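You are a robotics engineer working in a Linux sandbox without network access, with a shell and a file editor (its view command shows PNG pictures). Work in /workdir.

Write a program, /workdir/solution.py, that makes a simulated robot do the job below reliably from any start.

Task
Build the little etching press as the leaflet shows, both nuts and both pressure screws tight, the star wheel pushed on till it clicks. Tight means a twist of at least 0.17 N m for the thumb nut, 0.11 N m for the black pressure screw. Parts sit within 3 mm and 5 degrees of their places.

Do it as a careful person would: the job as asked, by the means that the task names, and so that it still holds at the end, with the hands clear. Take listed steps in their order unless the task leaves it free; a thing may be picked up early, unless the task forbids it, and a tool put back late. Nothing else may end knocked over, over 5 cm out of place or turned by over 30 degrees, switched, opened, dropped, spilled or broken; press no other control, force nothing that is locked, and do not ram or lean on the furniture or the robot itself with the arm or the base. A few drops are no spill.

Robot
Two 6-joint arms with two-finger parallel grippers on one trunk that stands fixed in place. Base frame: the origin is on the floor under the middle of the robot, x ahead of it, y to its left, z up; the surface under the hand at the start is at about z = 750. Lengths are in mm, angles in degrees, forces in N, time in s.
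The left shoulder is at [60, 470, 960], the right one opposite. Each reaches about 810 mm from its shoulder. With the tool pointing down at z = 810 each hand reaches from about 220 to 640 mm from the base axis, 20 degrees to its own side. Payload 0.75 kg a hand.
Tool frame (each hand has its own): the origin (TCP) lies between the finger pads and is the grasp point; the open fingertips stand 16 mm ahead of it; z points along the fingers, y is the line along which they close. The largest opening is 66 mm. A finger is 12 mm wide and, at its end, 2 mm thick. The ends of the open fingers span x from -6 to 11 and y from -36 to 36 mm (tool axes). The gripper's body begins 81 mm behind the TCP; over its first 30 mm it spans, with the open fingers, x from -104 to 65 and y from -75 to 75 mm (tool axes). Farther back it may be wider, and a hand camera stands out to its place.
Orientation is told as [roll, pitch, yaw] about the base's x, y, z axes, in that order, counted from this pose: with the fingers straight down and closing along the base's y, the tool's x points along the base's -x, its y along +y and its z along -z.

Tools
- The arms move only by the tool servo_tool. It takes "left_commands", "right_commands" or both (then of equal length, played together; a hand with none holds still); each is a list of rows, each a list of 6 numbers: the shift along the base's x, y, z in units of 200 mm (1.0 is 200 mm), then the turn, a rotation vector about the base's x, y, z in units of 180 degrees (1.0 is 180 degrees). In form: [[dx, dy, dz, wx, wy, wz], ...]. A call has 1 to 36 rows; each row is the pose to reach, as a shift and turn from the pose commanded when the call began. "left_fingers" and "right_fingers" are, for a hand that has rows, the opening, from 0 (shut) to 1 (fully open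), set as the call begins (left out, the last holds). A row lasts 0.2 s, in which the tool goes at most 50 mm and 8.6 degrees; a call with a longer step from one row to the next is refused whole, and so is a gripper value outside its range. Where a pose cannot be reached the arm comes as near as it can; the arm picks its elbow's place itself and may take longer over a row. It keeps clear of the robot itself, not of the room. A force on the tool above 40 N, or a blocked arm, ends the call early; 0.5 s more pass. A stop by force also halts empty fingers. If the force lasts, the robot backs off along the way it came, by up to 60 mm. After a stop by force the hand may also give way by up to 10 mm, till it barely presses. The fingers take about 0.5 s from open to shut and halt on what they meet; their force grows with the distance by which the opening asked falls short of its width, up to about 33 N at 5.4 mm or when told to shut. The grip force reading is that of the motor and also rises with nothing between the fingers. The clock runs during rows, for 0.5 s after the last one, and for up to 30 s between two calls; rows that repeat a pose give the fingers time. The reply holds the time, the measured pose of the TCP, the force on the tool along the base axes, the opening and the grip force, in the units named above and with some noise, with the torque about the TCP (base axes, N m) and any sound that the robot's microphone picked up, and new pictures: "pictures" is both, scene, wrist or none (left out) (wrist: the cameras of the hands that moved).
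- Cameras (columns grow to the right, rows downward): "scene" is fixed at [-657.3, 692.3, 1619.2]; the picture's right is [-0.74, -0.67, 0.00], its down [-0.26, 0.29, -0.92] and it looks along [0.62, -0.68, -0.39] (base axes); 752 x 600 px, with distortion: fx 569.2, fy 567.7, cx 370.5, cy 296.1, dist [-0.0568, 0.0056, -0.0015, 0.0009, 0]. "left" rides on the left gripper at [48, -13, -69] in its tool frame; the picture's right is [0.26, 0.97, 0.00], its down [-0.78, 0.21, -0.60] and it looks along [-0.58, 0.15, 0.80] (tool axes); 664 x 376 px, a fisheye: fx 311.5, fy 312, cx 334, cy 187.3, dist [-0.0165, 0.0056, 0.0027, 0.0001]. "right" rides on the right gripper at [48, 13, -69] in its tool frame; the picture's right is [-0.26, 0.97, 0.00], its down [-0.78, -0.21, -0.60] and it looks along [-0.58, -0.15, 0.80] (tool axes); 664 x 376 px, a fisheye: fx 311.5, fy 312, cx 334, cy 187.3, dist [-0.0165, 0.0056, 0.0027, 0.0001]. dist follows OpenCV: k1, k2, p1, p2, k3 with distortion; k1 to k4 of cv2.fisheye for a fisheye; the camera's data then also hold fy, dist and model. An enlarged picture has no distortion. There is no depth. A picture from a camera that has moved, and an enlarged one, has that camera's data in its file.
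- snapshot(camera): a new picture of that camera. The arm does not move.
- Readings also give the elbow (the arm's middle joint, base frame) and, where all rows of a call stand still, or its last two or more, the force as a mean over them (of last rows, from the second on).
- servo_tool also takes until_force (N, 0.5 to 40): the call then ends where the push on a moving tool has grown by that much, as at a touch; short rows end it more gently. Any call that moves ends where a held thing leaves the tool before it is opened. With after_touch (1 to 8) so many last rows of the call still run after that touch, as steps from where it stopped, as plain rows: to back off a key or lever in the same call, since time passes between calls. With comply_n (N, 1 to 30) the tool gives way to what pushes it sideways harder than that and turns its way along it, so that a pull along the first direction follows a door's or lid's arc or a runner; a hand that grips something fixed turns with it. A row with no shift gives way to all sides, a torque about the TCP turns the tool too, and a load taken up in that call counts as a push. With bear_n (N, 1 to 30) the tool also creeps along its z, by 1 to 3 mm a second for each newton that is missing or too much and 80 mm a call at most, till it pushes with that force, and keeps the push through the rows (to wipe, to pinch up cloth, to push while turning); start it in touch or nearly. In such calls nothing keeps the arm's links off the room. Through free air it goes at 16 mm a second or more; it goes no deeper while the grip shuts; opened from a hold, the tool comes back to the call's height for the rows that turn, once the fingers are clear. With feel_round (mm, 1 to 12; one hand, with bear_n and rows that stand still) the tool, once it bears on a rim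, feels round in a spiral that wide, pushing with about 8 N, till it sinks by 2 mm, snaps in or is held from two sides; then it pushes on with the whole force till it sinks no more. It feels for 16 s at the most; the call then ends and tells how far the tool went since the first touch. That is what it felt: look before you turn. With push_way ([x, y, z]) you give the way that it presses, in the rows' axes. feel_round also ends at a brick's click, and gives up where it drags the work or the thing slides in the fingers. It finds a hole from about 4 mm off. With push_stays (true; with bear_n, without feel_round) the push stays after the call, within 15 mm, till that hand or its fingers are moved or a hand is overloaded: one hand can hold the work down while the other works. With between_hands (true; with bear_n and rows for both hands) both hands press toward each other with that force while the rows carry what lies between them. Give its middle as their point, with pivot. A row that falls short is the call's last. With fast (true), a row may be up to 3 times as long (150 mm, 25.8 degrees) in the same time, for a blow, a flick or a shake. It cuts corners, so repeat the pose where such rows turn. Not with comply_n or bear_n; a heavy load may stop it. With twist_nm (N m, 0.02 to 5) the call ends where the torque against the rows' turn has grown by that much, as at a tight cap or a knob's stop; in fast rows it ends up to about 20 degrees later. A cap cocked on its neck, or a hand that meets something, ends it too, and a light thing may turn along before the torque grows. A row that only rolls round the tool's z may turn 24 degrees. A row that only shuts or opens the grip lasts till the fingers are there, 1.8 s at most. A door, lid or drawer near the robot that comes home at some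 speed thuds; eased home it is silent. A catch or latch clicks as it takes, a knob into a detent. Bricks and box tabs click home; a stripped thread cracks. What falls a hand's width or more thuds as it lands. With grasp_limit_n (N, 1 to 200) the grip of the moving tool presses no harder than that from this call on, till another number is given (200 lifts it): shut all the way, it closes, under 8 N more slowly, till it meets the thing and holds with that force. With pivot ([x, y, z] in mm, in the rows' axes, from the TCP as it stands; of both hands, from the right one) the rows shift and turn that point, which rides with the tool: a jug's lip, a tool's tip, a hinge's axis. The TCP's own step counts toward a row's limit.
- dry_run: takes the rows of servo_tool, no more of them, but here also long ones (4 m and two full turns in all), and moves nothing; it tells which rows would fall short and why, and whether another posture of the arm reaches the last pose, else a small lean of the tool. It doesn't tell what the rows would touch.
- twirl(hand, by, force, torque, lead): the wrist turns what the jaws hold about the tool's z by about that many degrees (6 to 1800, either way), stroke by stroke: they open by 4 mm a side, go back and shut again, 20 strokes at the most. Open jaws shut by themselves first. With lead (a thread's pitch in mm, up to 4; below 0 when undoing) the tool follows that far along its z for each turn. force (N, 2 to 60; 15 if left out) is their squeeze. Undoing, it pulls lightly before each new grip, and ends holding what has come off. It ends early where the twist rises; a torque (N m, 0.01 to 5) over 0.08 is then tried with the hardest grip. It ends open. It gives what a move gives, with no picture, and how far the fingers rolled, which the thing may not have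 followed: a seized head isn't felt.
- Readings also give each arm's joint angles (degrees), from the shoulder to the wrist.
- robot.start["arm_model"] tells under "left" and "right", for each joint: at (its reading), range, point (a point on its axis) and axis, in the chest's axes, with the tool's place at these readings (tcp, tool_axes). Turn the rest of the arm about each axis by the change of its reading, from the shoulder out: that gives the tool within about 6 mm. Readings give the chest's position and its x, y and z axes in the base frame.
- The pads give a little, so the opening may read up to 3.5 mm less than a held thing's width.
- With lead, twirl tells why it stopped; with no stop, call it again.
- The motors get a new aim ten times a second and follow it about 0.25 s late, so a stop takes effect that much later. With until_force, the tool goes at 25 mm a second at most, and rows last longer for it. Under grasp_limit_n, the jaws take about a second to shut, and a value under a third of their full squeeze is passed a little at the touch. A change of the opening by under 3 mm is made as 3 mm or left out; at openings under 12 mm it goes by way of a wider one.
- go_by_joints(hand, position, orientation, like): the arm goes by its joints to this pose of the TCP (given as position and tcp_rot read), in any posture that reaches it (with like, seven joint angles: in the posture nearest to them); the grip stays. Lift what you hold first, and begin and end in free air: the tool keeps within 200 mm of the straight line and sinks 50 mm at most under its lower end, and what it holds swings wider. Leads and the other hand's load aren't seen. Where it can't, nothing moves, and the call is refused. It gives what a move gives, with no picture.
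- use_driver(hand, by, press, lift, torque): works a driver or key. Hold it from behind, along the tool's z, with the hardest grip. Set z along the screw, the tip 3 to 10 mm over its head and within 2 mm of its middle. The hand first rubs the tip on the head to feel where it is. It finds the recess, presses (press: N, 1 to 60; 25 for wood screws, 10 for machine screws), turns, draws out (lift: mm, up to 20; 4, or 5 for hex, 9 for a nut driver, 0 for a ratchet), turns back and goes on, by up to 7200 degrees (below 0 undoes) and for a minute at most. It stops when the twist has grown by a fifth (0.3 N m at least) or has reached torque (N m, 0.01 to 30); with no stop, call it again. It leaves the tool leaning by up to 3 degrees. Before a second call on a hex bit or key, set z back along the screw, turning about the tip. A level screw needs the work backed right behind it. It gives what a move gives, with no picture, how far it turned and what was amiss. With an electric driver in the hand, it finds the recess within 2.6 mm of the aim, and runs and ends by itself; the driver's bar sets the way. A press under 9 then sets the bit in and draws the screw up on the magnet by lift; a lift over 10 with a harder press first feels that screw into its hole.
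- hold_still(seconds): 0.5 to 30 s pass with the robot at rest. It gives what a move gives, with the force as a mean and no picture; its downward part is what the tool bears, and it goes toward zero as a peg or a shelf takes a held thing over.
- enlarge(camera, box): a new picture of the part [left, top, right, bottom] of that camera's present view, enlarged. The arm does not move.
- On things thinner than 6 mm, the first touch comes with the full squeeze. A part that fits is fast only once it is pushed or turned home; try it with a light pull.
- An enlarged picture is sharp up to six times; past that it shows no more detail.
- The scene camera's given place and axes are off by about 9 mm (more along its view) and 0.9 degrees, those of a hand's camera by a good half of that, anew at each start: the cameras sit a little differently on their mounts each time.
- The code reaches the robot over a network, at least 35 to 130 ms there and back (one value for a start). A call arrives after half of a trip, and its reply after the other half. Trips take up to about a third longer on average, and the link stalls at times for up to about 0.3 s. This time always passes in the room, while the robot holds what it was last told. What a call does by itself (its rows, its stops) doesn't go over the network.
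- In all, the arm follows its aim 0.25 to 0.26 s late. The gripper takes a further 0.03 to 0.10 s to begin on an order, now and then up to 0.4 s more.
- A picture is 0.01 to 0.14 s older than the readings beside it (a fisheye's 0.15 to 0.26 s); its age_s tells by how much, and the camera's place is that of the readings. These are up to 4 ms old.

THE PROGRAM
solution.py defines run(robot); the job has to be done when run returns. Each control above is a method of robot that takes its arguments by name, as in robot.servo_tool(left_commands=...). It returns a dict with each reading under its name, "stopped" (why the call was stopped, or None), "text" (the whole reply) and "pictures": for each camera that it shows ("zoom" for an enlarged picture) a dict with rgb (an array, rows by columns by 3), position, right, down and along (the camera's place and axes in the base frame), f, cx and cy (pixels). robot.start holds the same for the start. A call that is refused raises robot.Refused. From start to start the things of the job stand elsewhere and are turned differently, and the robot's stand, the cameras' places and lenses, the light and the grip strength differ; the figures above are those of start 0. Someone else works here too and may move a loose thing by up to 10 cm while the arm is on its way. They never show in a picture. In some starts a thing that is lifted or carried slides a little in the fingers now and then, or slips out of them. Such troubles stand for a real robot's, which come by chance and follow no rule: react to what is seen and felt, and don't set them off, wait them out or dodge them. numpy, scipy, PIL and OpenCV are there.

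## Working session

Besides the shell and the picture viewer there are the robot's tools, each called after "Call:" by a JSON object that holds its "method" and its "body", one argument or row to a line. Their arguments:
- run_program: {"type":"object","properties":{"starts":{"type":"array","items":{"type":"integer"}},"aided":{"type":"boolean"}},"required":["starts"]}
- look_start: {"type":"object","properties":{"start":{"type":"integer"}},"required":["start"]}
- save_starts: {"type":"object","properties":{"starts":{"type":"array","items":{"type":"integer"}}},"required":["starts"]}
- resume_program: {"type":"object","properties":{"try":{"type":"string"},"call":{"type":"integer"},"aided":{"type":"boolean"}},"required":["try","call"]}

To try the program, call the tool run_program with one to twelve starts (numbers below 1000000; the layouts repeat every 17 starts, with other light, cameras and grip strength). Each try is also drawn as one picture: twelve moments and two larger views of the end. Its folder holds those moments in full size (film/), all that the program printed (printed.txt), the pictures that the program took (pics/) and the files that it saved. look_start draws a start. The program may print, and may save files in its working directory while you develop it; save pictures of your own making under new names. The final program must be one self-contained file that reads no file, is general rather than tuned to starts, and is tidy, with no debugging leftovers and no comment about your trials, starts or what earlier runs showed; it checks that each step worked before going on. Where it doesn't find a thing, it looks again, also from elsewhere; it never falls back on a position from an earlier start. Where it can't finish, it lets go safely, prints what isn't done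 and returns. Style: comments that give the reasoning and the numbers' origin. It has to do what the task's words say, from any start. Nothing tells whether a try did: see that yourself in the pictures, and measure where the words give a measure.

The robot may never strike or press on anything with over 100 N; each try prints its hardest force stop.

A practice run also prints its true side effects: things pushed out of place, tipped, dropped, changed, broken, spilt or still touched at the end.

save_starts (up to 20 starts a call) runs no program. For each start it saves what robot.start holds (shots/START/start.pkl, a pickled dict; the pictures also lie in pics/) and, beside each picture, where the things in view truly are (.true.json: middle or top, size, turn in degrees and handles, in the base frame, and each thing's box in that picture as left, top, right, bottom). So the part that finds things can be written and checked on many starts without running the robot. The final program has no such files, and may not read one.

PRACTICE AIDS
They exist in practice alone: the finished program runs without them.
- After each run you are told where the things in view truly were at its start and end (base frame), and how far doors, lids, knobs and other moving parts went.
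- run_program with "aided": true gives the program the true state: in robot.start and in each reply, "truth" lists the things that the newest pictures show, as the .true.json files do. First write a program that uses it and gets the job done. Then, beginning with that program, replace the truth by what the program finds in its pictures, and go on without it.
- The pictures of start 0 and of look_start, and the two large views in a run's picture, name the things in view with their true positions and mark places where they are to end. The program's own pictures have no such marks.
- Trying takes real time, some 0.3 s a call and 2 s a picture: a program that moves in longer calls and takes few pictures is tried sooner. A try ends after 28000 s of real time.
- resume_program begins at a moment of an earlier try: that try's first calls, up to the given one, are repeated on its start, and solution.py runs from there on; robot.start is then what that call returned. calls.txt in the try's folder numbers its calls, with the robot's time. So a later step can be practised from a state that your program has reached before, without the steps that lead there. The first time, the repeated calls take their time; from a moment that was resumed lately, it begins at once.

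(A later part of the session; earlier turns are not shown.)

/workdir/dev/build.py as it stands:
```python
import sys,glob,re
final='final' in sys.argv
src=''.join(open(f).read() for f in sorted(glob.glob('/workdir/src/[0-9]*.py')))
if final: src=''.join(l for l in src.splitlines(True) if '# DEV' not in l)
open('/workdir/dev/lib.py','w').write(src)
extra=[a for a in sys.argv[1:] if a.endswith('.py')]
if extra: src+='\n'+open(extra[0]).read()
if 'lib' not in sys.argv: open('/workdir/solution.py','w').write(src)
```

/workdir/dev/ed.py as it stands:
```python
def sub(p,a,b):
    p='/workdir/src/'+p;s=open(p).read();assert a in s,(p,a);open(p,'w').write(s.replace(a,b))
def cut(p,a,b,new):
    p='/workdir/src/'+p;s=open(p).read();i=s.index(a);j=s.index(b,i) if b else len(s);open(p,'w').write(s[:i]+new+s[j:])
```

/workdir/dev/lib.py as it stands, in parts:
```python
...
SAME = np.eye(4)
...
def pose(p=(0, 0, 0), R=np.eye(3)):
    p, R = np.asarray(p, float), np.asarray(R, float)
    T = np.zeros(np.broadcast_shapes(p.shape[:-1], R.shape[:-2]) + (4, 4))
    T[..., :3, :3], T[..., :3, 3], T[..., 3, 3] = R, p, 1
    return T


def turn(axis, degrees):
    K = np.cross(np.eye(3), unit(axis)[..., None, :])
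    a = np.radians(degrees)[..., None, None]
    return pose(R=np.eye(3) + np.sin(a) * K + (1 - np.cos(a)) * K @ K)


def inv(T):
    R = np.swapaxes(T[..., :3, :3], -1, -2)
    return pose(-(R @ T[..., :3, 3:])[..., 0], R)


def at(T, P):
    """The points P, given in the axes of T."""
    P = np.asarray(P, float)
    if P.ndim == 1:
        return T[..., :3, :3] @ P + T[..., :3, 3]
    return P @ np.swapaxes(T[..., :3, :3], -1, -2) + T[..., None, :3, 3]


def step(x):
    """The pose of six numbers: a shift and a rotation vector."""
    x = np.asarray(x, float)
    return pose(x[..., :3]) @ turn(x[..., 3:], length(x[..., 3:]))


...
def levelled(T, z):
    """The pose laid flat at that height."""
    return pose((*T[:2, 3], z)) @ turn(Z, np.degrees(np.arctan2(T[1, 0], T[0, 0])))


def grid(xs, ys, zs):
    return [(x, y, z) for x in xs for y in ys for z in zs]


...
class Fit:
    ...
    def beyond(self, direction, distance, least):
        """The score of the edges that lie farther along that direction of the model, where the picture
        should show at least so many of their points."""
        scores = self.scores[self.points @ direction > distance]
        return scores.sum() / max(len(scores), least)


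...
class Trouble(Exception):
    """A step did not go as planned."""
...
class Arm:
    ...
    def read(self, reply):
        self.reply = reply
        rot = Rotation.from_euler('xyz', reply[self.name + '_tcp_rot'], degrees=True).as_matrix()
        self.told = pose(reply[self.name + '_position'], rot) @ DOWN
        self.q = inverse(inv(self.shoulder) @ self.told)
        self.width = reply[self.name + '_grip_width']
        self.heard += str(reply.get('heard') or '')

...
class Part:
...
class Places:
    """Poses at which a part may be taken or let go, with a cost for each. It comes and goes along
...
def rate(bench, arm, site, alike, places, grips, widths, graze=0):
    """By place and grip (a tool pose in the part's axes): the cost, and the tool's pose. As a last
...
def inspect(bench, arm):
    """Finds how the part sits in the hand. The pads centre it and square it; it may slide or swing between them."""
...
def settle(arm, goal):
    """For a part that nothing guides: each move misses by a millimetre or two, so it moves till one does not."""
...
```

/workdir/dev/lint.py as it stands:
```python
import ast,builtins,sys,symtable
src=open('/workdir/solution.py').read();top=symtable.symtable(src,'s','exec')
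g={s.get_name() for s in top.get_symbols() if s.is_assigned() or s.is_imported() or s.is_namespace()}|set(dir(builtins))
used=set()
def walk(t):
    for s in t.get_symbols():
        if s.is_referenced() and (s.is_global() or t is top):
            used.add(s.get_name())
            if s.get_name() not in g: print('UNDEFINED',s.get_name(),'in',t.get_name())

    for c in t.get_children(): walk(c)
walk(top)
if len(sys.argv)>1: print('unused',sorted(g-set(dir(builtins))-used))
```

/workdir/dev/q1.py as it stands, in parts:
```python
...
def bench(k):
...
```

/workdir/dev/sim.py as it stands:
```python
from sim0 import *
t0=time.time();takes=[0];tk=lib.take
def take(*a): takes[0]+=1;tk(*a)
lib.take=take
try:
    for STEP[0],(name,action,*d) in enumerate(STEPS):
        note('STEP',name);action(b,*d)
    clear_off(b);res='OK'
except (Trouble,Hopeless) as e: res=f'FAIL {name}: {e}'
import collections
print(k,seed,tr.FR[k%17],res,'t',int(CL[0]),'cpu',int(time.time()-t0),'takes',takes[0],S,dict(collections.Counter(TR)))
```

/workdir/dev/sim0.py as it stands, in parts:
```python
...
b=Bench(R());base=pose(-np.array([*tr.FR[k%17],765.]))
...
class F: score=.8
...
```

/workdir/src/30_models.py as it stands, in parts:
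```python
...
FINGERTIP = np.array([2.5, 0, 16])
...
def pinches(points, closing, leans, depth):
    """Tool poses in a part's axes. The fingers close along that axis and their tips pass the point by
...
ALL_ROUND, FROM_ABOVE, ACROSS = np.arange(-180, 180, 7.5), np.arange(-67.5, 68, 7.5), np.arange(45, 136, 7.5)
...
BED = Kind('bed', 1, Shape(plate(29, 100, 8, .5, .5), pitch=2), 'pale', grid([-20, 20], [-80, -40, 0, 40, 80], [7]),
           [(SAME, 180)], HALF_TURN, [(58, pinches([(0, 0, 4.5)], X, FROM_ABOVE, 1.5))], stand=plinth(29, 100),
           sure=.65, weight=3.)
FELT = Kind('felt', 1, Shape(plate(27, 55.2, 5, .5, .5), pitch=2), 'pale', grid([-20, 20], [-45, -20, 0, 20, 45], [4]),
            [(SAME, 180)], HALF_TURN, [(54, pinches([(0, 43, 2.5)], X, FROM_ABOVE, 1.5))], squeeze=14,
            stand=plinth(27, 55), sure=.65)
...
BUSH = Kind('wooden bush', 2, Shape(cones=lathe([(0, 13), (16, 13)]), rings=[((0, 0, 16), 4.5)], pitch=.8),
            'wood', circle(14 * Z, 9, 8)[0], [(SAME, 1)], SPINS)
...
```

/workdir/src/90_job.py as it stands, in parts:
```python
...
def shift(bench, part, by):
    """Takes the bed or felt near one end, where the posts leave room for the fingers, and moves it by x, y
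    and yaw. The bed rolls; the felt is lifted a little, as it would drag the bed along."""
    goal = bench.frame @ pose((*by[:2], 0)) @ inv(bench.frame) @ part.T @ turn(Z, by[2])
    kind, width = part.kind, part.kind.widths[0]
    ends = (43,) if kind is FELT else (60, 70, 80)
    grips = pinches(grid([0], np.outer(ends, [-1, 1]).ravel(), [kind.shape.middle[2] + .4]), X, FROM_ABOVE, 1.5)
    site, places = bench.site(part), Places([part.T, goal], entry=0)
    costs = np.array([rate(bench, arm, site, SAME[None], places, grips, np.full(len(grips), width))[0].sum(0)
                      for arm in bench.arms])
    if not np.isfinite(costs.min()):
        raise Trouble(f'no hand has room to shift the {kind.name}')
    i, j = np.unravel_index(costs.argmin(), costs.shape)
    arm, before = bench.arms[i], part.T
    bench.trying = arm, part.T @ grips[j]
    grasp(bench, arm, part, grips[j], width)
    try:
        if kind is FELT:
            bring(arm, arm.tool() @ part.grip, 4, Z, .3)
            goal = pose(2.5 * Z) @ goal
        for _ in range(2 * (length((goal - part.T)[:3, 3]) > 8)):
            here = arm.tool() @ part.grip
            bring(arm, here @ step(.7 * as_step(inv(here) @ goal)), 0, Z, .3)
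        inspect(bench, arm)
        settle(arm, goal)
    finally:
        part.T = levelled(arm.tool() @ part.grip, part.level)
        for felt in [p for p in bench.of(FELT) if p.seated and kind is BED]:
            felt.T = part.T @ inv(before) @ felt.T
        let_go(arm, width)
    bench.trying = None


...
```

```bash
cd /workdir/dev; cat sim0.py; nproc
```

```text
"""kinematic dry simulation of the planner: python sim.py k [seed]"""
import sys,os,pickle,time;sys.path.insert(0,'/workdir/dev')
import lib,truth as tr
from lib import *
np.set_printoptions(precision=1,suppress=True,linewidth=200)
k=int(sys.argv[1]);seed=int(sys.argv[2]) if len(sys.argv)>2 else 0;rng=np.random.default_rng(k+100*seed)
LOG=open(f'/tmp/sim_{k}_{seed}.txt','w');CL=[0.];TR=[]
def note(*a):
    if a[0] in('TROUBLE','no way'): TR.append((STEP[0],str(a[1])[:50] if a[0]=='TROUBLE' else 'noway'))
    print(int(CL[0]),*[round(float(x),2) if isinstance(x,(float,np.floating)) else x for x in a],file=LOG,flush=True)
STEP=[0]
lib.note=note;lib.keep=lambda *a:None;lib.truth=lambda *a:''
class R:
    Refused=ZeroDivisionError;start=pickle.load(open(f'/workdir/shots/{k%17}/start.pkl','rb'))
    def dry_run(s,**a): return {'text':'every row'}
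b=Bench(R());base=pose(-np.array([*tr.FR[k%17],765.]))
def follow(s,path,rest=3,learn=.5,push=None,**o):
    CL[0]+=.2*(len(path)+rest)+.6;s.q=np.array(path[-1])+rng.normal(size=6)*[.05,.1,.1,.1,.1,.1];s.reply=dict(s.reply,t=CL[0])
def fingers(s,o,**a): s.opening=o;s.width=o or W[0];CL[0]+=1.2
W=[0];sa=lib.shut_at
def shut_at(arm,T,w): W[0]=w;sa(arm,T,w)
lib.shut_at=shut_at
Arm.follow=follow;Arm.set_fingers=fingers;Arm.call=lambda *a,**k:None;Arm.anchor=lambda s:None
for a in b.arms:
    a.told_foot=base@a.shoulder;a.errors=rng.normal(size=18)*np.array([3,3,3,.3,.3,1.5,0,.8,.8,4,3,3,4,4,8,.5,.5,.5]);a.anchored=True
    a.skin=hand_skin(a.told_mount[:3,3],a.mount()[:3,3])
b.fixtures.append((PLATFORM,base))
class F: score=.8
for t in tr.things(k):
    K=[x for x in KINDS if x.name in t['name']]
    if not K or any(length(p.middle()-t['w'])<12 for p in b.parts): continue
    K=K[0];w=t['w']+0.;g=-5. if w[2]>0 else -15.;yaw=t['yaw']+90 if K.raised else rng.uniform(0,360)
    rest=min([T for T,_ in K.rests][:1 if K is SCREW else 9],key=lambda T:abs(at(T,K.shape.middle)[2]+g+K.raised-w[2])+(rng.uniform(0,.5) if seed%2 else .1*(T[2,2]<0)))
    if K is UPPER: yaw=0
    b.parts.append(Part(K,pose((w[0],w[1],g+K.raised))@turn(Z,yaw)@rest,F()))
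for x in (-3,-81): b.parts.append(Part(BUSH,pose((x,-370,-5)),F()))
if b.missing(): print('missing',[m.name for m in b.missing()])
def locate(bench,arm,part,doubt):
    CL[0]+=.5
    part.T=part.T@step(rng.normal(size=6)*[.15,.15,.15,.2,.2,.2])
    if part.kind is BED and part.seated and abs(part.T[1,3])<9: pass
    return True
def inspect(bench,arm):
    p=arm.held;p.grip=step(rng.normal(size=6)*[.3,.1,.3,.2,.5,.2])@p.grip;p.T=arm.tool()@p.grip;CL[0]+=.5
lib.locate=locate;lib.inspect=inspect;Bench.track_frame=lambda *a,**k:True
def lose(s,p):
    TR.append((STEP[0],'LOSE '+p.kind.name));note('LOSE')
    raise Hopeless('lost')
Bench.lose=lose
def screw_down(bench,arm,stroke,part,depth,tight):
    grasp(bench,arm,part,stroke[0],part.kind.widths[0]);arm.held=part.grip=None
    for z in (0,1):
        twist(arm,pose(-2*Z)@upright(part)@stroke[2::2],.12);swing_back(arm,part,stroke)
        if not z: part.T=pose((*part.T[:2,3]+rng.normal(size=2)*2,depth))
        shut_at(arm,part.T@stroke[0],part.kind.widths[0])
    CL[0]+=(2300/(4*len(stroke))*1.1+3)*(6+.2*len(stroke));S.append(4*len(stroke))
S=[];lib.screw_down=screw_down
def rock(arm,*a): arm.heard='snap';S.append('F%d'%a[2])
lib.rock=rock
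for a in b.arms: park(a,b.site())
2
```

```bash
cd /workdir/dev; python - <<'E'
s=open('sim0.py').read()
s=s.replace("class F: score=.8","class F:\n    score=.8\n    def beyond(s,*a): return 1")
s=s.replace("for x in (-3,-81): b.parts.append(Part(BUSH,pose((x,-370,-5)),F()))","for x in (-4,-80): b.parts.append(Part(BUSH,pose((x,-374,-5)),F()))")
s=s.replace("    if part.kind is BED and part.seated and abs(part.T[1,3])<9: pass\n","    if part.kind is FELT and part.level and not hasattr(part,'j'): part.j=1;part.T=levelled(part.T@step([1.5,2.5,0,0,0,1]),part.level)\n")
open('sim0.py','w').write(s)
E
(for k in 0 1 5 9; do python sim.py $k 0; done) > /tmp/s1.txt 2>&1 &
for k in 2 4 16 11; do python sim.py $k 0; done; wait; cat /tmp/s1.txt; grep -h "gauge\|centred" /tmp/sim_0_0.txt
```

```text
2 0 (455, 100) OK t 2160 cpu 24 takes 19 [160, 324, 164, 320, 'F16'] {(7, 'no hand has room to shift the felt'): 4}
4 0 (505, -150) OK t 2094 cpu 21 takes 19 [180, 320, 156, 324, 'F16'] {(7, 'no hand has room to shift the felt'): 5}
16 0 (555, 0) OK t 2474 cpu 21 takes 20 [76, 120, 56, 112, 'F16'] {(7, 'no hand has room to shift the felt'): 5}
11 0 (455, 150) OK t 2041 cpu 22 takes 18 [320, 324, 324, 320, 'F16'] {(7, 'no hand has room to shift the felt'): 2}
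0 0 (555, -100) OK t 2191 cpu 20 takes 19 [124, 148, 120, 156, 'F16'] {(7, 'no hand has room to shift the felt'): 4}
1 0 (555, 50) OK t 2569 cpu 31 takes 26 [84, 144, 92, 132, 'F16'] {}
5 0 (555, 0) OK t 2412 cpu 16 takes 19 [76, 124, 56, 112, 'F16'] {(7, 'no hand has room to shift the felt'): 5}
9 0 (505, 150) OK t 2124 cpu 27 takes 19 [148, 320, 144, 320, 'F16'] {(7, 'no hand has room to shift the felt'): 5}
418   gauge bed -0.18 -58.02 -0.52
441   gauge bed -0.36 -0.16 -0.17
441   centred ['bed'] 1 0.39 0.17
494   gauge bed -0.34 -0.12 -0.36
494   centred ['bed'] 0 0.36 0.36
494   gauge felt -1.11 -2.5 1.38
495   gauge felt -0.75 -2.62 1.5
495   gauge felt -0.66 -2.66 0.99
496   gauge felt -0.82 -2.92 0.54
496   gauge felt -0.76 -2.97 0.58
518   gauge felt -0.25 -0.09 0.07
518   centred ['felt'] 5 0.26 0.07
518   gauge bed -0.23 0.02 0.01
519   gauge felt -0.09 -0.06 0.06
519   centred ['bed', 'felt'] 0 0.24 0.06
1399   gauge bed -0.25 0.04 -0.24
1399   gauge felt -0.06 0.01 0.03
1399   centred ['bed', 'felt'] 0 0.25 0.24
2181   gauge bed -0.03 0.01 0.04
2181   gauge felt 0.03 0.19 -0.38
2181   centred ['bed', 'felt'] 0 0.19 0.38
```

```bash
cd /workdir/dev; cat > /tmp/e.py <<'E'
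from ed import *
cut('90_job.py',"    ends = (43,) if kind","    if not np.isfinite(costs.min()):\n        raise Trouble(f'no hand has room to shift","""    ends, heights = ((43, 48), (2.5, 3.5, 4.5, 5.5)) if kind is FELT else ((60, 70, 80), (4.5,))
    grips = pinches(grid([0], np.outer(ends, [-1, 1]).ravel(), heights), X, FROM_ABOVE, 1.5)
    site, places = bench.site(part), Places([part.T, goal], entry=0)
    costs = np.array([rate(bench, arm, site, SAME[None], places, grips, np.full(len(grips), width))[0].sum(0)
                      for arm in bench.arms]) + at(grips, FINGERTIP)[:, 2]      # the deeper the grip, the surer
""")
sub('90_job.py',"""    goal = bench.frame @ pose((*by[:2], 0)) @ inv(bench.frame) @ part.T @ turn(Z, by[2])
    kind, width = part.kind, part.kind.widths[0]
""","""    kind, width = part.kind, part.kind.widths[0]
    goal = bench.frame @ pose((*by[:2], 2.5 * (kind is FELT))) @ inv(bench.frame) @ part.T @ turn(Z, by[2])
""")
sub('90_job.py',"            goal = pose(2.5 * Z) @ goal\n","")
E
PYTHONPATH=. python /tmp/e.py; python build.py lib; (for k in 0 5 9; do python sim.py $k 0; done) > /tmp/s1.txt 2>&1 &
for k in 2 4 16; do python sim.py $k 0; done; wait; cat /tmp/s1.txt
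```

```text
2 0 (455, 100) OK t 2132 cpu 22 takes 19 [160, 324, 164, 320, 'F16'] {}
4 0 (505, -150) OK t 2094 cpu 21 takes 19 [180, 320, 156, 324, 'F16'] {}
16 0 (555, 0) OK t 2477 cpu 22 takes 20 [76, 120, 56, 112, 'F16'] {}
0 0 (555, -100) OK t 2187 cpu 21 takes 19 [124, 148, 120, 156, 'F16'] {}
5 0 (555, 0) OK t 2393 cpu 16 takes 19 [76, 124, 60, 112, 'F16'] {}
9 0 (505, 150) OK t 2111 cpu 25 takes 19 [148, 320, 156, 320, 'F16'] {}
```

```bash
cd /workdir/dev; cat > /tmp/e.py <<'E'
from ed import *
sub('90_job.py',"        inspect(bench, arm)\n        settle(arm, goal)\n","        settle(arm, goal)\n")
E
PYTHONPATH=. python /tmp/e.py; python build.py; python lint.py; python sim.py 7 0
```

```text
7 0 (455, 0) OK t 2099 cpu 15 takes 17 [128, 172, 116, 148, 'F16'] {}
```

Call:
{"method": "run_program", "body": {
  "starts": [68,70,71,74,75,76,77,78,79,80,81,84],
  "aided": true
}}

```text
start 68: the program ran to its end; ended at 2770 s after 1614 calls; force stops 0; side effects: none; picture: runs/047_start68/film.png
truly, at the start (base frame, mm): short bearing block middle [449.0, 49.0, 766.0], turned -59.0 degrees; tall bearing block middle [352.0, 3.0, 773.0], turned 55.0 degrees; guide roller middle [480.0, 190.0, 775.0], turned -90.0 degrees; short bearing block middle [378.0, 246.0, 766.0], turned 168.0 degrees; tall bearing block middle [437.0, -532.0, 763.0], turned 170.0 degrees; guide roller middle [480.0, 255.0, 775.0], turned -90.0 degrees; lower roller middle [485.0, 100.0, 782.0], turned -90.0 degrees; long-shafted roller middle [484.0, -300.0, 782.0], turned -90.0 degrees; little press bed middle [610.0, 180.0, 773.0], turned -90.0 degrees; felt pad middle [385.0, -100.0, 772.0], turned -90.0 degrees; crosshead middle [500.0, -395.0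, 773.0], turned -90.0 degrees; thumb nut middle [363.0, -420.0, 767.0], turned 47.0 degrees; thumb nut middle [365.0, -319.0, 767.0], turned 104.0 degrees; black pressure screw middle [417.0, -415.0, 774.0], turned 58.0 degrees; black pressure screw middle [594.0, -508.0, 774.0], turned 44.0 degrees; little star wheel middle [612.0, -345.0, 778.0], turned -90.0 degrees
truly, at the end (base frame, mm): short bearing block middle [520.0, -98.0, 782.0], turned 90.0 degrees; tall bearing block middle [519.0, -98.0, 852.0], turned 90.0 degrees; guide roller middle [560.0, -26.0, 799.0], turned -90.0 degrees; guide roller middle [559.0, -170.0, 799.0], turned -90.0 degrees; lower roller middle [559.0, -98.0, 792.0], turned -90.0 degrees; long-shafted roller middle [549.0, -98.0, 835.0], turned -90.0 degrees; little press bed middle [559.0, -99.0, 811.0], turned -90.0 degrees; felt pad middle [560.0, -98.0, 818.0], turned -90.0 degrees; crosshead middle [558.0, -99.0, 873.0], turned 90.0 degrees; thumb nut middle [520.0, -77.0, 884.0], turned 172.0 degrees; thumb nut middle [598.0, -119.0, 884.0], turned 37.0 degrees; black pressure screw middle [597.0, -99.0, 891.0], turned 157.0 degrees; black pressure screw middle [519.0, -99.0, 891.0], turned 173.0 degrees; little star wheel middle [490.0, -98.0, 835.0], turned 90.0 degrees; blue t-shirt middle [542.0, 691.0, 760.0], its own corners (two of the hem, then the upper outer ends) [[342.0, 841.0, 752.0], [365.0, 530.0, 752.0], [655.0, 479.0, 754.0], [639.0, 864.0, 751.0]], the middle of its top edge [650.0, 691.0, 752.0], 56% lying open
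The press is built.

start 70: the program ran to its end; ended at 2846 s after 1720 calls; force stops 0; side effects: none; picture: runs/047_start70/film.png
truly, at the start (base frame, mm): short bearing block middle [323.0, 189.0, 766.0], turned -3.0 degrees; tall bearing block middle [245.0, -200.0, 773.0], turned 62.0 degrees; guide roller middle [380.0, 390.0, 775.0], turned -90.0 degrees; short bearing block middle [294.0, 376.0, 766.0], turned 104.0 degrees; tall bearing block middle [265.0, 14.0, 773.0], turned 177.0 degrees; guide roller middle [380.0, 455.0, 775.0], turned -90.0 degrees; lower roller middle [385.0, 300.0, 782.0], turned -90.0 degrees; long-shafted roller middle [385.0, -100.0, 782.0], turned -90.0 degrees; little press bed middle [510.0, 380.0, 773.0], turned -90.0 degrees; felt pad middle [285.0, 100.0, 772.0], turned -90.0 degrees; crosshead middle [400.0, -195.0, 773.0], turned -90.0 degrees; thumb nut middle [250.0, -266.0, 767.0], turned -4.0 degrees; thumb nut middle [294.0, -56.0, 767.0], turned 1.0 degrees; black pressure screw middle [334.0, -253.0, 774.0], turned 146.0 degrees; black pressure screw middle [503.0, -316.0, 774.0], turned -135.0 degrees; little star wheel middle [583.0, -173.0, 771.0], turned 0.0 degrees
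truly, at the end (base frame, mm): short bearing block middle [418.0, 99.0, 782.0], turned 90.0 degrees; tall bearing block middle [417.0, 99.0, 852.0], turned -90.0 degrees; guide roller middle [457.0, 171.0, 799.0], turned -90.0 degrees; guide roller middle [457.0, 27.0, 799.0], turned 90.0 degrees; lower roller middle [458.0, 99.0, 792.0], turned -90.0 degrees; long-shafted roller middle [447.0, 99.0, 835.0], turned -90.0 degrees; little press bed middle [455.0, 98.0, 811.0], turned 90.0 degrees; felt pad middle [457.0, 100.0, 818.0], turned -91.0 degrees; crosshead middle [456.0, 98.0, 873.0], turned 90.0 degrees; thumb nut middle [417.0, 120.0, 884.0], turned 119.0 degrees; thumb nut middle [495.0, 78.0, 884.0], turned 16.0 degrees; black pressure screw middle [495.0, 98.0, 891.0], turned -174.0 degrees; black pressure screw middle [417.0, 98.0, 891.0], turned -138.0 degrees; little star wheel middle [389.0, 99.0, 835.0], turned -90.0 degrees
truly, parts that move: wet room sliding door slides from 0 (shut) to 1060 (open) mm: 1060 at the start, 1060 to 1060 on the way, 1060 at the end
The press is built.

start 71: the program ran to its end; ended at 3091 s after 1908 calls; force stops 0; side effects: none; picture: runs/047_start71/film.png
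truly, at the start (base frame, mm): short bearing block middle [386.0, 51.0, 766.0], turned -38.0 degrees; tall bearing block middle [402.0, -533.0, 763.0], turned -4.0 degrees; guide roller middle [380.0, 190.0, 775.0], turned -90.0 degrees; short bearing block middle [303.0, 241.0, 766.0], turned 135.0 degrees; tall bearing block middle [262.0, -461.0, 773.0], turned -70.0 degrees; guide roller middle [380.0, 255.0, 775.0], turned -90.0 degrees; lower roller middle [385.0, 100.0, 782.0], turned -90.0 degrees; long-shafted roller middle [384.0, -300.0, 782.0], turned -90.0 degrees; little press bed middle [510.0, 180.0, 773.0], turned -90.0 degrees; felt pad middle [285.0, -100.0, 772.0], turned -90.0 degrees; crosshead middle [400.0, -395.0, 773.0], turned -90.0 degrees; thumb nut middle [242.0, -226.0, 767.0], turned 60.0 degrees; thumb nut middle [291.0, -191.0, 767.0], turned -103.0 degrees; black pressure screw middle [413.0, -487.0, 775.0], turned 117.0 degrees; black pressure screw middle [536.0, -251.0, 775.0], turned -16.0 degrees; little star wheel middle [583.0, -412.0, 771.0], turned 7.0 degrees
truly, at the end (base frame, mm): short bearing block middle [497.0, -99.0, 782.0], turned 90.0 degrees; tall bearing block middle [497.0, -99.0, 852.0], turned -90.0 degrees; guide roller middle [458.0, -27.0, 799.0], turned -90.0 degrees; short bearing block middle [419.0, -99.0, 782.0], turned -90.0 degrees; tall bearing block middle [419.0, -99.0, 852.0], turned 90.0 degrees; guide roller middle [457.0, -171.0, 799.0], turned -90.0 degrees; lower roller middle [458.0, -99.0, 792.0], turned 90.0 degrees; long-shafted roller middle [448.0, -99.0, 835.0], turned -90.0 degrees; little press bed middle [459.0, -98.0, 811.0], turned -90.0 degrees; felt pad middle [459.0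, -98.0, 818.0], turned 90.0 degrees; crosshead middle [459.0, -98.0, 873.0], turned 90.0 degrees; thumb nut middle [419.0, -78.0, 884.0], turned 37.0 degrees; thumb nut middle [497.0, -120.0, 884.0], turned -121.0 degrees; black pressure screw middle [498.0, -98.0, 891.0], turned 145.0 degrees; black pressure screw middle [420.0, -98.0, 891.0], turned -108.0 degrees; little star wheel middle [390.0, -99.0, 835.0], turned 90.0 degrees
truly, parts that move: wet room sliding door slides from 0 (shut) to 1060 (open) mm: 1060 at the start, 1060 to 1060 on the way, 1060 at the end
The press is built.

start 74: the program ran to its end; ended at 2282 s after 1274 calls; force stops 0; side effects: none; picture: runs/047_start74/film.png
truly, at the start (base frame, mm): short bearing block middle [392.0, 25.0, 766.0], turned 6.0 degrees; tall bearing block middle [298.0, -453.0, 773.0], turned 166.0 degrees; guide roller middle [380.0, 190.0, 775.0], turned -90.0 degrees; short bearing block middle [258.0, 254.0, 766.0], turned -108.0 degrees; tall bearing block middle [244.0, -510.0, 773.0], turned -144.0 degrees; guide roller middle [380.0, 255.0, 775.0], turned -90.0 degrees; lower roller middle [385.0, 100.0, 782.0], turned -90.0 degrees; long-shafted roller middle [385.0, -300.0, 782.0], turned -90.0 degrees; little press bed middle [510.0, 180.0, 773.0], turned -90.0 degrees; felt pad middle [285.0, -100.0, 772.0], turned -90.0 degrees; crosshead middle [400.0, -395.0, 773.0], turned -90.0 degrees; thumb nut middle [309.0, -367.0, 767.0], turned -70.0 degrees; thumb nut middle [360.0, -174.0, 767.0], turned 144.0 degrees; black pressure screw middle [381.0, -225.0, 774.0], turned -99.0 degrees; black pressure screw middle [532.0, -493.0, 774.0], turned -54.0 degrees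; little star wheel middle [515.0, -271.0, 778.0], turned 87.0 degrees
truly, at the end (base frame, mm): short bearing block middle [496.0, -99.0, 782.0], turned 90.0 degrees; guide roller middle [457.0, -171.0, 799.0], turned 90.0 degrees; short bearing block middle [418.0, -99.0, 782.0], turned -90.0 degrees; tall bearing block middle [419.0, -99.0, 852.0], turned 90.0 degrees; guide roller middle [457.0, -27.0, 799.0], turned 90.0 degrees; lower roller middle [458.0, -99.0, 792.0], turned -90.0 degrees; long-shafted roller middle [449.0, -99.0, 835.0], turned -90.0 degrees; little press bed middle [457.0, -100.0, 811.0], turned -91.0 degrees; felt pad middle [459.0, -98.0, 818.0], turned 89.0 degrees; crosshead middle [458.0, -98.0, 873.0], turned 90.0 degrees; thumb nut middle [418.0, -78.0, 884.0], turned 167.0 degrees; thumb nut middle [496.0, -120.0, 884.0], turned 127.0 degrees; black pressure screw middle [419.0, -98.0, 891.0], turned -43.0 degrees; black pressure screw middle [497.0, -98.0, 891.0], turned -162.0 degrees; little star wheel middle [390.0, -99.0, 835.0], turned 90.0 degrees; blue t-shirt middle [442.0, 691.0, 760.0], its own corners (two of the hem, then the upper outer ends) [[242.0, 842.0, 752.0], [265.0, 530.0, 752.0], [554.0, 479.0, 754.0], [539.0, 864.0, 751.0]], the middle of its top edge [550.0, 692.0, 752.0], 56% lying open
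The press is built.

start 75: the program ran to its end; ended at 2029 s after 1502 calls; force stops 0; side effects: none; picture: runs/047_start75/film.png
truly, at the start (base frame, mm): short bearing block middle [351.0, 79.0, 766.0], turned 121.0 degrees; tall bearing block middle [328.0, -115.0, 773.0], turned 153.0 degrees; guide roller middle [380.0, 290.0, 775.0], turned -90.0 degrees; short bearing block middle [452.0, 241.0, 766.0], turned -20.0 degrees; tall bearing block middle [413.0, -409.0, 773.0], turned -33.0 degrees; guide roller middle [380.0, 355.0, 775.0], turned -90.0 degrees; lower roller middle [385.0, 200.0, 782.0], turned -90.0 degrees; long-shafted roller middle [384.0, -200.0, 782.0], turned -90.0 degrees; little press bed middle [510.0, 280.0, 773.0], turned -90.0 degrees; felt pad middle [285.0, 0.0, 772.0], turned -90.0 degrees; crosshead middle [400.0, -295.0, 773.0], turned -90.0 degrees; thumb nut middle [522.0, -430.0, 759.0], turned 13.0 degrees; thumb nut middle [326.0, -365.0, 767.0], turned 139.0 degrees; black pressure screw middle [229.0, -479.0, 764.0], turned 84.0 degrees; black pressure screw middle [486.0, -349.0, 774.0], turned -50.0 degrees; little star wheel middle [512.0, -245.0, 778.0], turned -90.0 degrees
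truly, at the end (base frame, mm): short bearing block middle [416.0, 0.0, 782.0], turned 90.0 degrees; guide roller middle [454.0, -72.0, 799.0], turned 90.0 degrees; tall bearing block middle [416.0, 0.0, 852.0], turned 90.0 degrees; guide roller middle [455.0, 72.0, 799.0], turned 90.0 degrees; lower roller middle [456.0, 0.0, 792.0], turned -90.0 degrees; long-shafted roller middle [444.0, 0.0, 835.0], turned -90.0 degrees; little press bed middle [455.0, 0.0, 811.0], turned 90.0 degrees; felt pad middle [454.0, -1.0, 818.0], turned -90.0 degrees; crosshead middle [455.0, 0.0, 873.0], turned 90.0 degrees; thumb nut middle [610.0, 119.0, 762.0], turned 1.0 degrees; thumb nut middle [495.0, -21.0, 884.0], turned -134.0 degrees; black pressure screw middle [229.0, -479.0, 764.0], turned 84.0 degrees; black pressure screw middle [485.0, -350.0, 775.0], turned -139.0 degrees; little star wheel middle [512.0, -245.0, 778.0], turned -90.0 degrees; blue t-shirt middle [442.0, 791.0, 760.0], its own corners (two of the hem, then the upper outer ends) [[242.0, 942.0, 752.0], [265.0, 630.0, 752.0], [555.0, 579.0, 754.0], [539.0, 964.0, 751.0]], the middle of its top edge [550.0, 791.0, 752.0], 56% lying open
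Stopped, as the thumb nut is nowhere to be seen. Not done: near thumb nut, look at bed and felt, far pressure screw, near pressure screw, star wheel, last look at bed and felt

start 76: the program ran to its end; ended at 2190 s after 1223 calls; force stops 0; side effects: none; picture: runs/047_start76/film.png
truly, at the start (base frame, mm): short bearing block middle [405.0, 246.0, 766.0], turned 46.0 degrees; tall bearing block middle [257.0, -260.0, 773.0], turned -129.0 degrees; guide roller middle [380.0, 390.0, 775.0], turned -90.0 degrees; short bearing block middle [284.0, 451.0, 766.0], turned 25.0 degrees; guide roller middle [380.0, 455.0, 775.0], turned -90.0 degrees; lower roller middle [385.0, 300.0, 782.0], turned -90.0 degrees; long-shafted roller middle [385.0, -100.0, 782.0], turned -90.0 degrees; little press bed middle [510.0, 380.0, 773.0], turned -90.0 degrees; felt pad middle [285.0, 100.0, 772.0], turned -90.0 degrees; crosshead middle [400.0, -195.0, 773.0], turned -90.0 degrees; thumb nut middle [330.0, 3.0, 767.0], turned 143.0 degrees; thumb nut middle [246.0, -75.0, 767.0], turned -72.0 degrees; black pressure screw middle [286.0, -185.0, 774.0], turned -176.0 degrees; black pressure screw middle [499.0, -257.0, 774.0], turned -179.0 degrees; little star wheel middle [512.0, -145.0, 778.0], turned -90.0 degrees; little press work board middle [400.0, 100.0, 763.0], turned -90.0 degrees
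truly, at the end (base frame, mm): short bearing block middle [418.0, 98.0, 782.0], turned 90.0 degrees; tall bearing block middle [419.0, 98.0, 852.0], turned 90.0 degrees; guide roller middle [458.0, 170.0, 799.0], turned -90.0 degrees; guide roller middle [458.0, 26.0, 799.0], turned 90.0 degrees; lower roller middle [458.0, 98.0, 792.0], turned -90.0 degrees; long-shafted roller middle [448.0, 98.0, 835.0], turned -90.0 degrees; little press bed middle [458.0, 97.0, 811.0], turned -90.0 degrees; felt pad middle [458.0, 97.0, 818.0], turned 90.0 degrees; crosshead middle [457.0, 98.0, 873.0], turned 90.0 degrees; thumb nut middle [419.0, 119.0, 884.0], turned -74.0 degrees; black pressure screw middle [496.0, 97.0, 891.0], turned -158.0 degrees; black pressure screw middle [418.0, 98.0, 891.0], turned -174.0 degrees; little star wheel middle [390.0, 98.0, 835.0], turned 61.0 degrees; little press frame middle [458.0, 98.0, 825.0], turned -90.0 degrees; little press work board middle [402.0, 99.0, 763.0], turned -90.0 degrees; little press leaflet middle [708.0, 114.0, 883.0], turned -94.0 degrees
The press is built.

start 77: the program ran to its end; ended at 2453 s after 1389 calls; force stops 0; side effects: none; picture: runs/047_start77/film.png
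truly, at the start (base frame, mm): short bearing block middle [414.0, 277.0, 766.0], turned 147.0 degrees; tall bearing block middle [327.0, 32.0, 773.0], turned -133.0 degrees; guide roller middle [430.0, 440.0, 775.0], turned -90.0 degrees; short bearing block middle [468.0, 542.0, 766.0], turned -141.0 degrees; tall bearing block middle [287.0, 232.0, 772.0], turned -179.0 degrees; guide roller middle [430.0, 505.0, 775.0], turned -90.0 degrees; lower roller middle [435.0, 350.0, 782.0], turned -90.0 degrees; long-shafted roller middle [435.0, -50.0, 782.0], turned -90.0 degrees; little press bed middle [560.0, 430.0, 773.0], turned -90.0 degrees; felt pad middle [335.0, 150.0, 772.0], turned -90.0 degrees; crosshead middle [450.0, -145.0, 773.0], turned -90.0 degrees; thumb nut middle [385.0, 48.0, 767.0], turned -178.0 degrees; thumb nut middle [329.0, -282.0, 762.0], turned 178.0 degrees; black pressure screw middle [315.0, -154.0, 774.0], turned -71.0 degrees; black pressure screw middle [710.0, -212.0, 760.0], turned -72.0 degrees; little star wheel middle [562.0, -95.0, 778.0], turned -90.0 degrees
truly, at the end (base frame, mm): short bearing block middle [469.0, 149.0, 782.0], turned -90.0 degrees; tall bearing block middle [469.0, 149.0, 852.0], turned 89.0 degrees; guide roller middle [508.0, 220.0, 799.0], turned -90.0 degrees; tall bearing block middle [547.0, 149.0, 852.0], turned -90.0 degrees; guide roller middle [508.0, 77.0, 799.0], turned 90.0 degrees; lower roller middle [508.0, 148.0, 792.0], turned -90.0 degrees; long-shafted roller middle [499.0, 149.0, 835.0], turned -90.0 degrees; little press bed middle [507.0, 148.0, 811.0], turned 90.0 degrees; felt pad middle [508.0, 149.0, 818.0], turned -91.0 degrees; crosshead middle [508.0, 149.0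, 873.0], turned 90.0 degrees; thumb nut middle [547.0, 127.0, 884.0], turned -11.0 degrees; thumb nut middle [469.0, 170.0, 884.0], turned -16.0 degrees; black pressure screw middle [547.0, 149.0, 891.0], turned -156.0 degrees; black pressure screw middle [469.0, 149.0, 891.0], turned -120.0 degrees; little star wheel middle [441.0, 149.0, 835.0], turned 90.0 degrees
The press is built.

start 78: the program ran to its end; ended at 2469 s after 1396 calls; force stops 0; side effects: none; picture: runs/047_start78/film.png
truly, at the start (base frame, mm): short bearing block middle [349.0, 241.0, 766.0], turned 136.0 degrees; tall bearing block middle [289.0, -69.0, 773.0], turned -107.0 degrees; guide roller middle [430.0, 440.0, 775.0], turned -90.0 degrees; short bearing block middle [343.0, 445.0, 766.0], turned -84.0 degrees; tall bearing block middle [483.0, -288.0, 759.0], turned -42.0 degrees; guide roller middle [430.0, 505.0, 775.0], turned -90.0 degrees; lower roller middle [435.0, 350.0, 782.0], turned -90.0 degrees; long-shafted roller middle [434.0, -50.0, 782.0], turned -90.0 degrees; little press bed middle [560.0, 430.0, 773.0], turned -90.0 degrees; felt pad middle [335.0, 150.0, 772.0], turned -90.0 degrees; crosshead middle [450.0, -145.0, 773.0], turned -90.0 degrees; thumb nut middle [394.0, -244.0, 767.0], turned -174.0 degrees; thumb nut middle [345.0, -171.0, 767.0], turned -115.0 degrees; black pressure screw middle [349.0, 37.0, 774.0], turned 141.0 degrees; black pressure screw middle [533.0, -80.0, 774.0], turned -103.0 degrees; little star wheel middle [600.0, -241.0, 778.0], turned 175.0 degrees
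truly, at the end (base frame, mm): short bearing block middle [469.0, 148.0, 782.0], turned -90.0 degrees; tall bearing block middle [547.0, 148.0, 852.0], turned -90.0 degrees; guide roller middle [510.0, 220.0, 799.0], turned -90.0 degrees; tall bearing block middle [469.0, 149.0, 852.0], turned 90.0 degrees; guide roller middle [508.0, 77.0, 799.0], turned 90.0 degrees; lower roller middle [508.0, 148.0, 792.0], turned -90.0 degrees; long-shafted roller middle [499.0, 148.0, 835.0], turned -90.0 degrees; little press bed middle [508.0, 148.0, 811.0], turned 90.0 degrees; felt pad middle [509.0, 148.0, 818.0], turned 90.0 degrees; crosshead middle [509.0, 148.0, 873.0], turned 90.0 degrees; thumb nut middle [469.0, 170.0, 884.0], turned 113.0 degrees; thumb nut middle [547.0, 128.0, 884.0], turned -87.0 degrees; black pressure screw middle [548.0, 148.0, 891.0], turned 66.0 degrees; black pressure screw middle [470.0, 148.0, 891.0], turned 165.0 degrees; little star wheel middle [441.0, 148.0, 835.0], turned -90.0 degrees
The press is built.

start 79: the program ran to its end; ended at 2199 s after 1264 calls; force stops 0; side effects: none; picture: runs/047_start79/film.png
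truly, at the start (base frame, mm): short bearing block middle [338.0, 270.0, 766.0], turned -14.0 degrees; tall bearing block middle [313.0, 11.0, 773.0], turned 149.0 degrees; guide roller middle [380.0, 440.0, 775.0], turned -90.0 degrees; short bearing block middle [274.0, 496.0, 766.0], turned 4.0 degrees; tall bearing block middle [254.0, -38.0, 773.0], turned 74.0 degrees; guide roller middle [380.0, 505.0, 775.0], turned -90.0 degrees; lower roller middle [385.0, 350.0, 782.0], turned -90.0 degrees; long-shafted roller middle [384.0, -50.0, 782.0], turned -90.0 degrees; little press bed middle [510.0, 430.0, 773.0], turned -90.0 degrees; felt pad middle [285.0, 150.0, 772.0], turned -90.0 degrees; crosshead middle [400.0, -145.0, 773.0], turned -90.0 degrees; thumb nut middle [312.0, -289.0, 757.0], turned 78.0 degrees; thumb nut middle [398.0, -283.0, 757.0], turned 173.0 degrees; black pressure screw middle [439.0, -292.0, 764.0], turned -88.0 degrees; black pressure screw middle [485.0, -207.0, 775.0], turned 79.0 degrees; little star wheel middle [512.0, -95.0, 778.0], turned -90.0 degrees
truly, at the end (base frame, mm): guide roller middle [456.0, 221.0, 799.0], turned -90.0 degrees; short bearing block middle [418.0, 149.0, 782.0], turned 90.0 degrees; tall bearing block middle [418.0, 149.0, 852.0], turned -90.0 degrees; guide roller middle [458.0, 77.0, 799.0], turned 90.0 degrees; lower roller middle [458.0, 149.0, 792.0], turned -90.0 degrees; long-shafted roller middle [448.0, 149.0, 835.0], turned -90.0 degrees; little press bed middle [457.0, 149.0, 811.0], turned -90.0 degrees; felt pad middle [457.0, 150.0, 818.0], turned 90.0 degrees; crosshead middle [456.0, 149.0, 873.0], turned 90.0 degrees; thumb nut middle [418.0, 170.0, 884.0], turned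 158.0 degrees; black pressure screw middle [417.0, 149.0, 891.0], turned -75.0 degrees; black pressure screw middle [495.0, 149.0, 891.0], turned 156.0 degrees; little star wheel middle [390.0, 149.0, 835.0], turned 90.0 degrees
truly, parts that move: wet room sliding door slides from 0 (shut) to 1060 (open) mm: 1060 at the start, 1060 to 1060 on the way, 1060 at the end
The press is built.

start 80: the program ran to its end; ended at 2537 s after 1439 calls; force stops 0; side effects: none; picture: runs/047_start80/film.png
truly, at the start (base frame, mm): short bearing block middle [259.0, 266.0, 766.0], turned -32.0 degrees; tall bearing block middle [383.0, -142.0, 773.0], turned -178.0 degrees; guide roller middle [380.0, 390.0, 775.0], turned -90.0 degrees; short bearing block middle [428.0, 503.0, 766.0], turned -149.0 degrees; tall bearing block middle [295.0, -17.0, 773.0], turned -90.0 degrees; guide roller middle [380.0, 455.0, 775.0], turned -90.0 degrees; lower roller middle [385.0, 300.0, 782.0], turned -90.0 degrees; long-shafted roller middle [384.0, -100.0, 782.0], turned -90.0 degrees; little press bed middle [510.0, 380.0, 773.0], turned -90.0 degrees; felt pad middle [285.0, 100.0, 772.0], turned -90.0 degrees; crosshead middle [400.0, -195.0, 773.0], turned -90.0 degrees; thumb nut middle [328.0, -267.0, 767.0], turned 27.0 degrees; thumb nut middle [266.0, -276.0, 767.0], turned -47.0 degrees; black pressure screw middle [273.0, -169.0, 774.0], turned 42.0 degrees; black pressure screw middle [484.0, -282.0, 774.0], turned 42.0 degrees; little star wheel middle [512.0, -145.0, 778.0], turned -90.0 degrees
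truly, at the end (base frame, mm): short bearing block middle [418.0, 99.0, 782.0], turned -90.0 degrees; tall bearing block middle [418.0, 99.0, 852.0], turned -90.0 degrees; guide roller middle [458.0, 26.0, 799.0], turned 90.0 degrees; guide roller middle [458.0, 170.0, 799.0], turned -90.0 degrees; lower roller middle [457.0, 99.0, 792.0], turned -90.0 degrees; long-shafted roller middle [448.0, 99.0, 835.0], turned -91.0 degrees; little press bed middle [457.0, 97.0, 811.0], turned 90.0 degrees; felt pad middle [458.0, 97.0, 818.0], turned -90.0 degrees; crosshead middle [458.0, 98.0, 873.0], turned -90.0 degrees; thumb nut middle [418.0, 120.0, 884.0], turned -103.0 degrees; black pressure screw middle [497.0, 98.0, 891.0], turned -80.0 degrees; black pressure screw middle [419.0, 98.0, 891.0], turned 173.0 degrees; little star wheel middle [390.0, 100.0, 835.0], turned -91.0 degrees; blue t-shirt middle [442.0, 891.0, 760.0], its own corners (two of the hem, then the upper outer ends) [[242.0, 1042.0, 752.0], [265.0, 730.0, 752.0], [555.0, 679.0, 754.0], [540.0, 1064.0, 751.0]], the middle of its top edge [550.0, 891.0, 752.0], 56% lying open
The press is built.

start 81: the program ran to its end; ended at 2258 s after 1264 calls; force stops 0; side effects: none; picture: runs/047_start81/film.png
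truly, at the start (base frame, mm): short bearing block middle [356.0, 99.0, 766.0], turned -47.0 degrees; tall bearing block middle [355.0, -355.0, 759.0], turned -164.0 degrees; guide roller middle [380.0, 390.0, 775.0], turned -90.0 degrees; short bearing block middle [249.0, 331.0, 766.0], turned 11.0 degrees; tall bearing block middle [325.0, -216.0, 773.0], turned -71.0 degrees; guide roller middle [380.0, 455.0, 775.0], turned -90.0 degrees; lower roller middle [385.0, 300.0, 782.0], turned -90.0 degrees; long-shafted roller middle [385.0, -100.0, 782.0], turned -90.0 degrees; little press bed middle [510.0, 380.0, 773.0], turned -90.0 degrees; felt pad middle [285.0, 100.0, 772.0], turned -90.0 degrees; crosshead middle [400.0, -195.0, 773.0], turned -90.0 degrees; thumb nut middle [270.0, -239.0, 767.0], turned 82.0 degrees; thumb nut middle [276.0, -330.0, 759.0], turned 136.0 degrees; black pressure screw middle [301.0, -143.0, 774.0], turned -69.0 degrees; black pressure screw middle [506.0, -243.0, 774.0], turned 0.0 degrees; little star wheel middle [512.0, -145.0, 778.0], turned -90.0 degrees
truly, at the end (base frame, mm): short bearing block middle [417.0, 99.0, 782.0], turned -90.0 degrees; tall bearing block middle [418.0, 99.0, 852.0], turned -90.0 degrees; guide roller middle [455.0, 27.0, 799.0], turned 90.0 degrees; guide roller middle [458.0, 171.0, 799.0], turned -90.0 degrees; lower roller middle [456.0, 99.0, 792.0], turned -90.0 degrees; long-shafted roller middle [448.0, 99.0, 835.0], turned -89.0 degrees; little press bed middle [457.0, 98.0, 811.0], turned -89.0 degrees; felt pad middle [456.0, 100.0, 818.0], turned 90.0 degrees; crosshead middle [457.0, 99.0, 873.0], turned 90.0 degrees; thumb nut middle [495.0, 78.0, 884.0], turned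 -144.0 degrees; thumb nut middle [417.0, 120.0, 884.0], turned -31.0 degrees; black pressure screw middle [496.0, 99.0, 891.0], turned -172.0 degrees; black pressure screw middle [418.0, 99.0, 891.0], turned -178.0 degrees; little star wheel middle [389.0, 99.0, 835.0], turned 89.0 degrees
The press is built.

start 84: the program ran to its end; ended at 2822 s after 1828 calls; force stops 0; side effects: none; picture: runs/047_start84/film.png
truly, at the start (base frame, mm): short bearing block middle [346.0, 129.0, 766.0], turned 123.0 degrees; tall bearing block middle [428.0, -400.0, 773.0], turned -147.0 degrees; guide roller middle [480.0, 290.0, 775.0], turned -90.0 degrees; short bearing block middle [361.0, 351.0, 766.0], turned -114.0 degrees; tall bearing block middle [347.0, -415.0, 772.0], turned 87.0 degrees; guide roller middle [480.0, 355.0, 775.0], turned -90.0 degrees; lower roller middle [485.0, 200.0, 782.0], turned -90.0 degrees; long-shafted roller middle [485.0, -200.0, 782.0], turned -90.0 degrees; little press bed middle [610.0, 280.0, 773.0], turned -90.0 degrees; felt pad middle [385.0, 0.0, 772.0], turned -90.0 degrees; crosshead middle [500.0, -295.0, 773.0], turned -90.0 degrees; thumb nut middle [374.0, -272.0, 767.0], turned -117.0 degrees; thumb nut middle [613.0, -430.0, 759.0], turned 102.0 degrees; black pressure screw middle [345.0, -316.0, 774.0], turned 83.0 degrees; black pressure screw middle [576.0, -362.0, 774.0], turned 32.0 degrees; little star wheel middle [666.0, -335.0, 778.0], turned 89.0 degrees
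truly, at the end (base frame, mm): guide roller middle [559.0, -71.0, 799.0], turned -90.0 degrees; short bearing block middle [519.0, 1.0, 782.0], turned -90.0 degrees; tall bearing block middle [520.0, 1.0, 852.0], turned -90.0 degrees; guide roller middle [559.0, 73.0, 799.0], turned -90.0 degrees; lower roller middle [557.0, 1.0, 792.0], turned 90.0 degrees; long-shafted roller middle [550.0, 1.0, 835.0], turned -90.0 degrees; little press bed middle [560.0, 0.0, 811.0], turned -89.0 degrees; felt pad middle [560.0, 2.0, 818.0], turned -88.0 degrees; crosshead middle [558.0, 1.0, 873.0], turned -90.0 degrees; thumb nut middle [598.0, -20.0, 884.0], turned 38.0 degrees; thumb nut middle [519.0, 22.0, 884.0], turned -159.0 degrees; black pressure screw middle [597.0, 1.0, 891.0], turned 180.0 degrees; black pressure screw middle [519.0, 0.0, 891.0], turned -176.0 degrees; little star wheel middle [491.0, 1.0, 835.0], turned -90.0 degrees; blue t-shirt middle [542.0, 791.0, 760.0], its own corners (two of the hem, then the upper outer ends) [[342.0, 942.0, 752.0], [365.0, 630.0, 752.0], [654.0, 579.0, 754.0], [639.0, 964.0, 751.0]], the middle of its top edge [650.0, 792.0, 752.0], 56% lying open
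The press is built.
```

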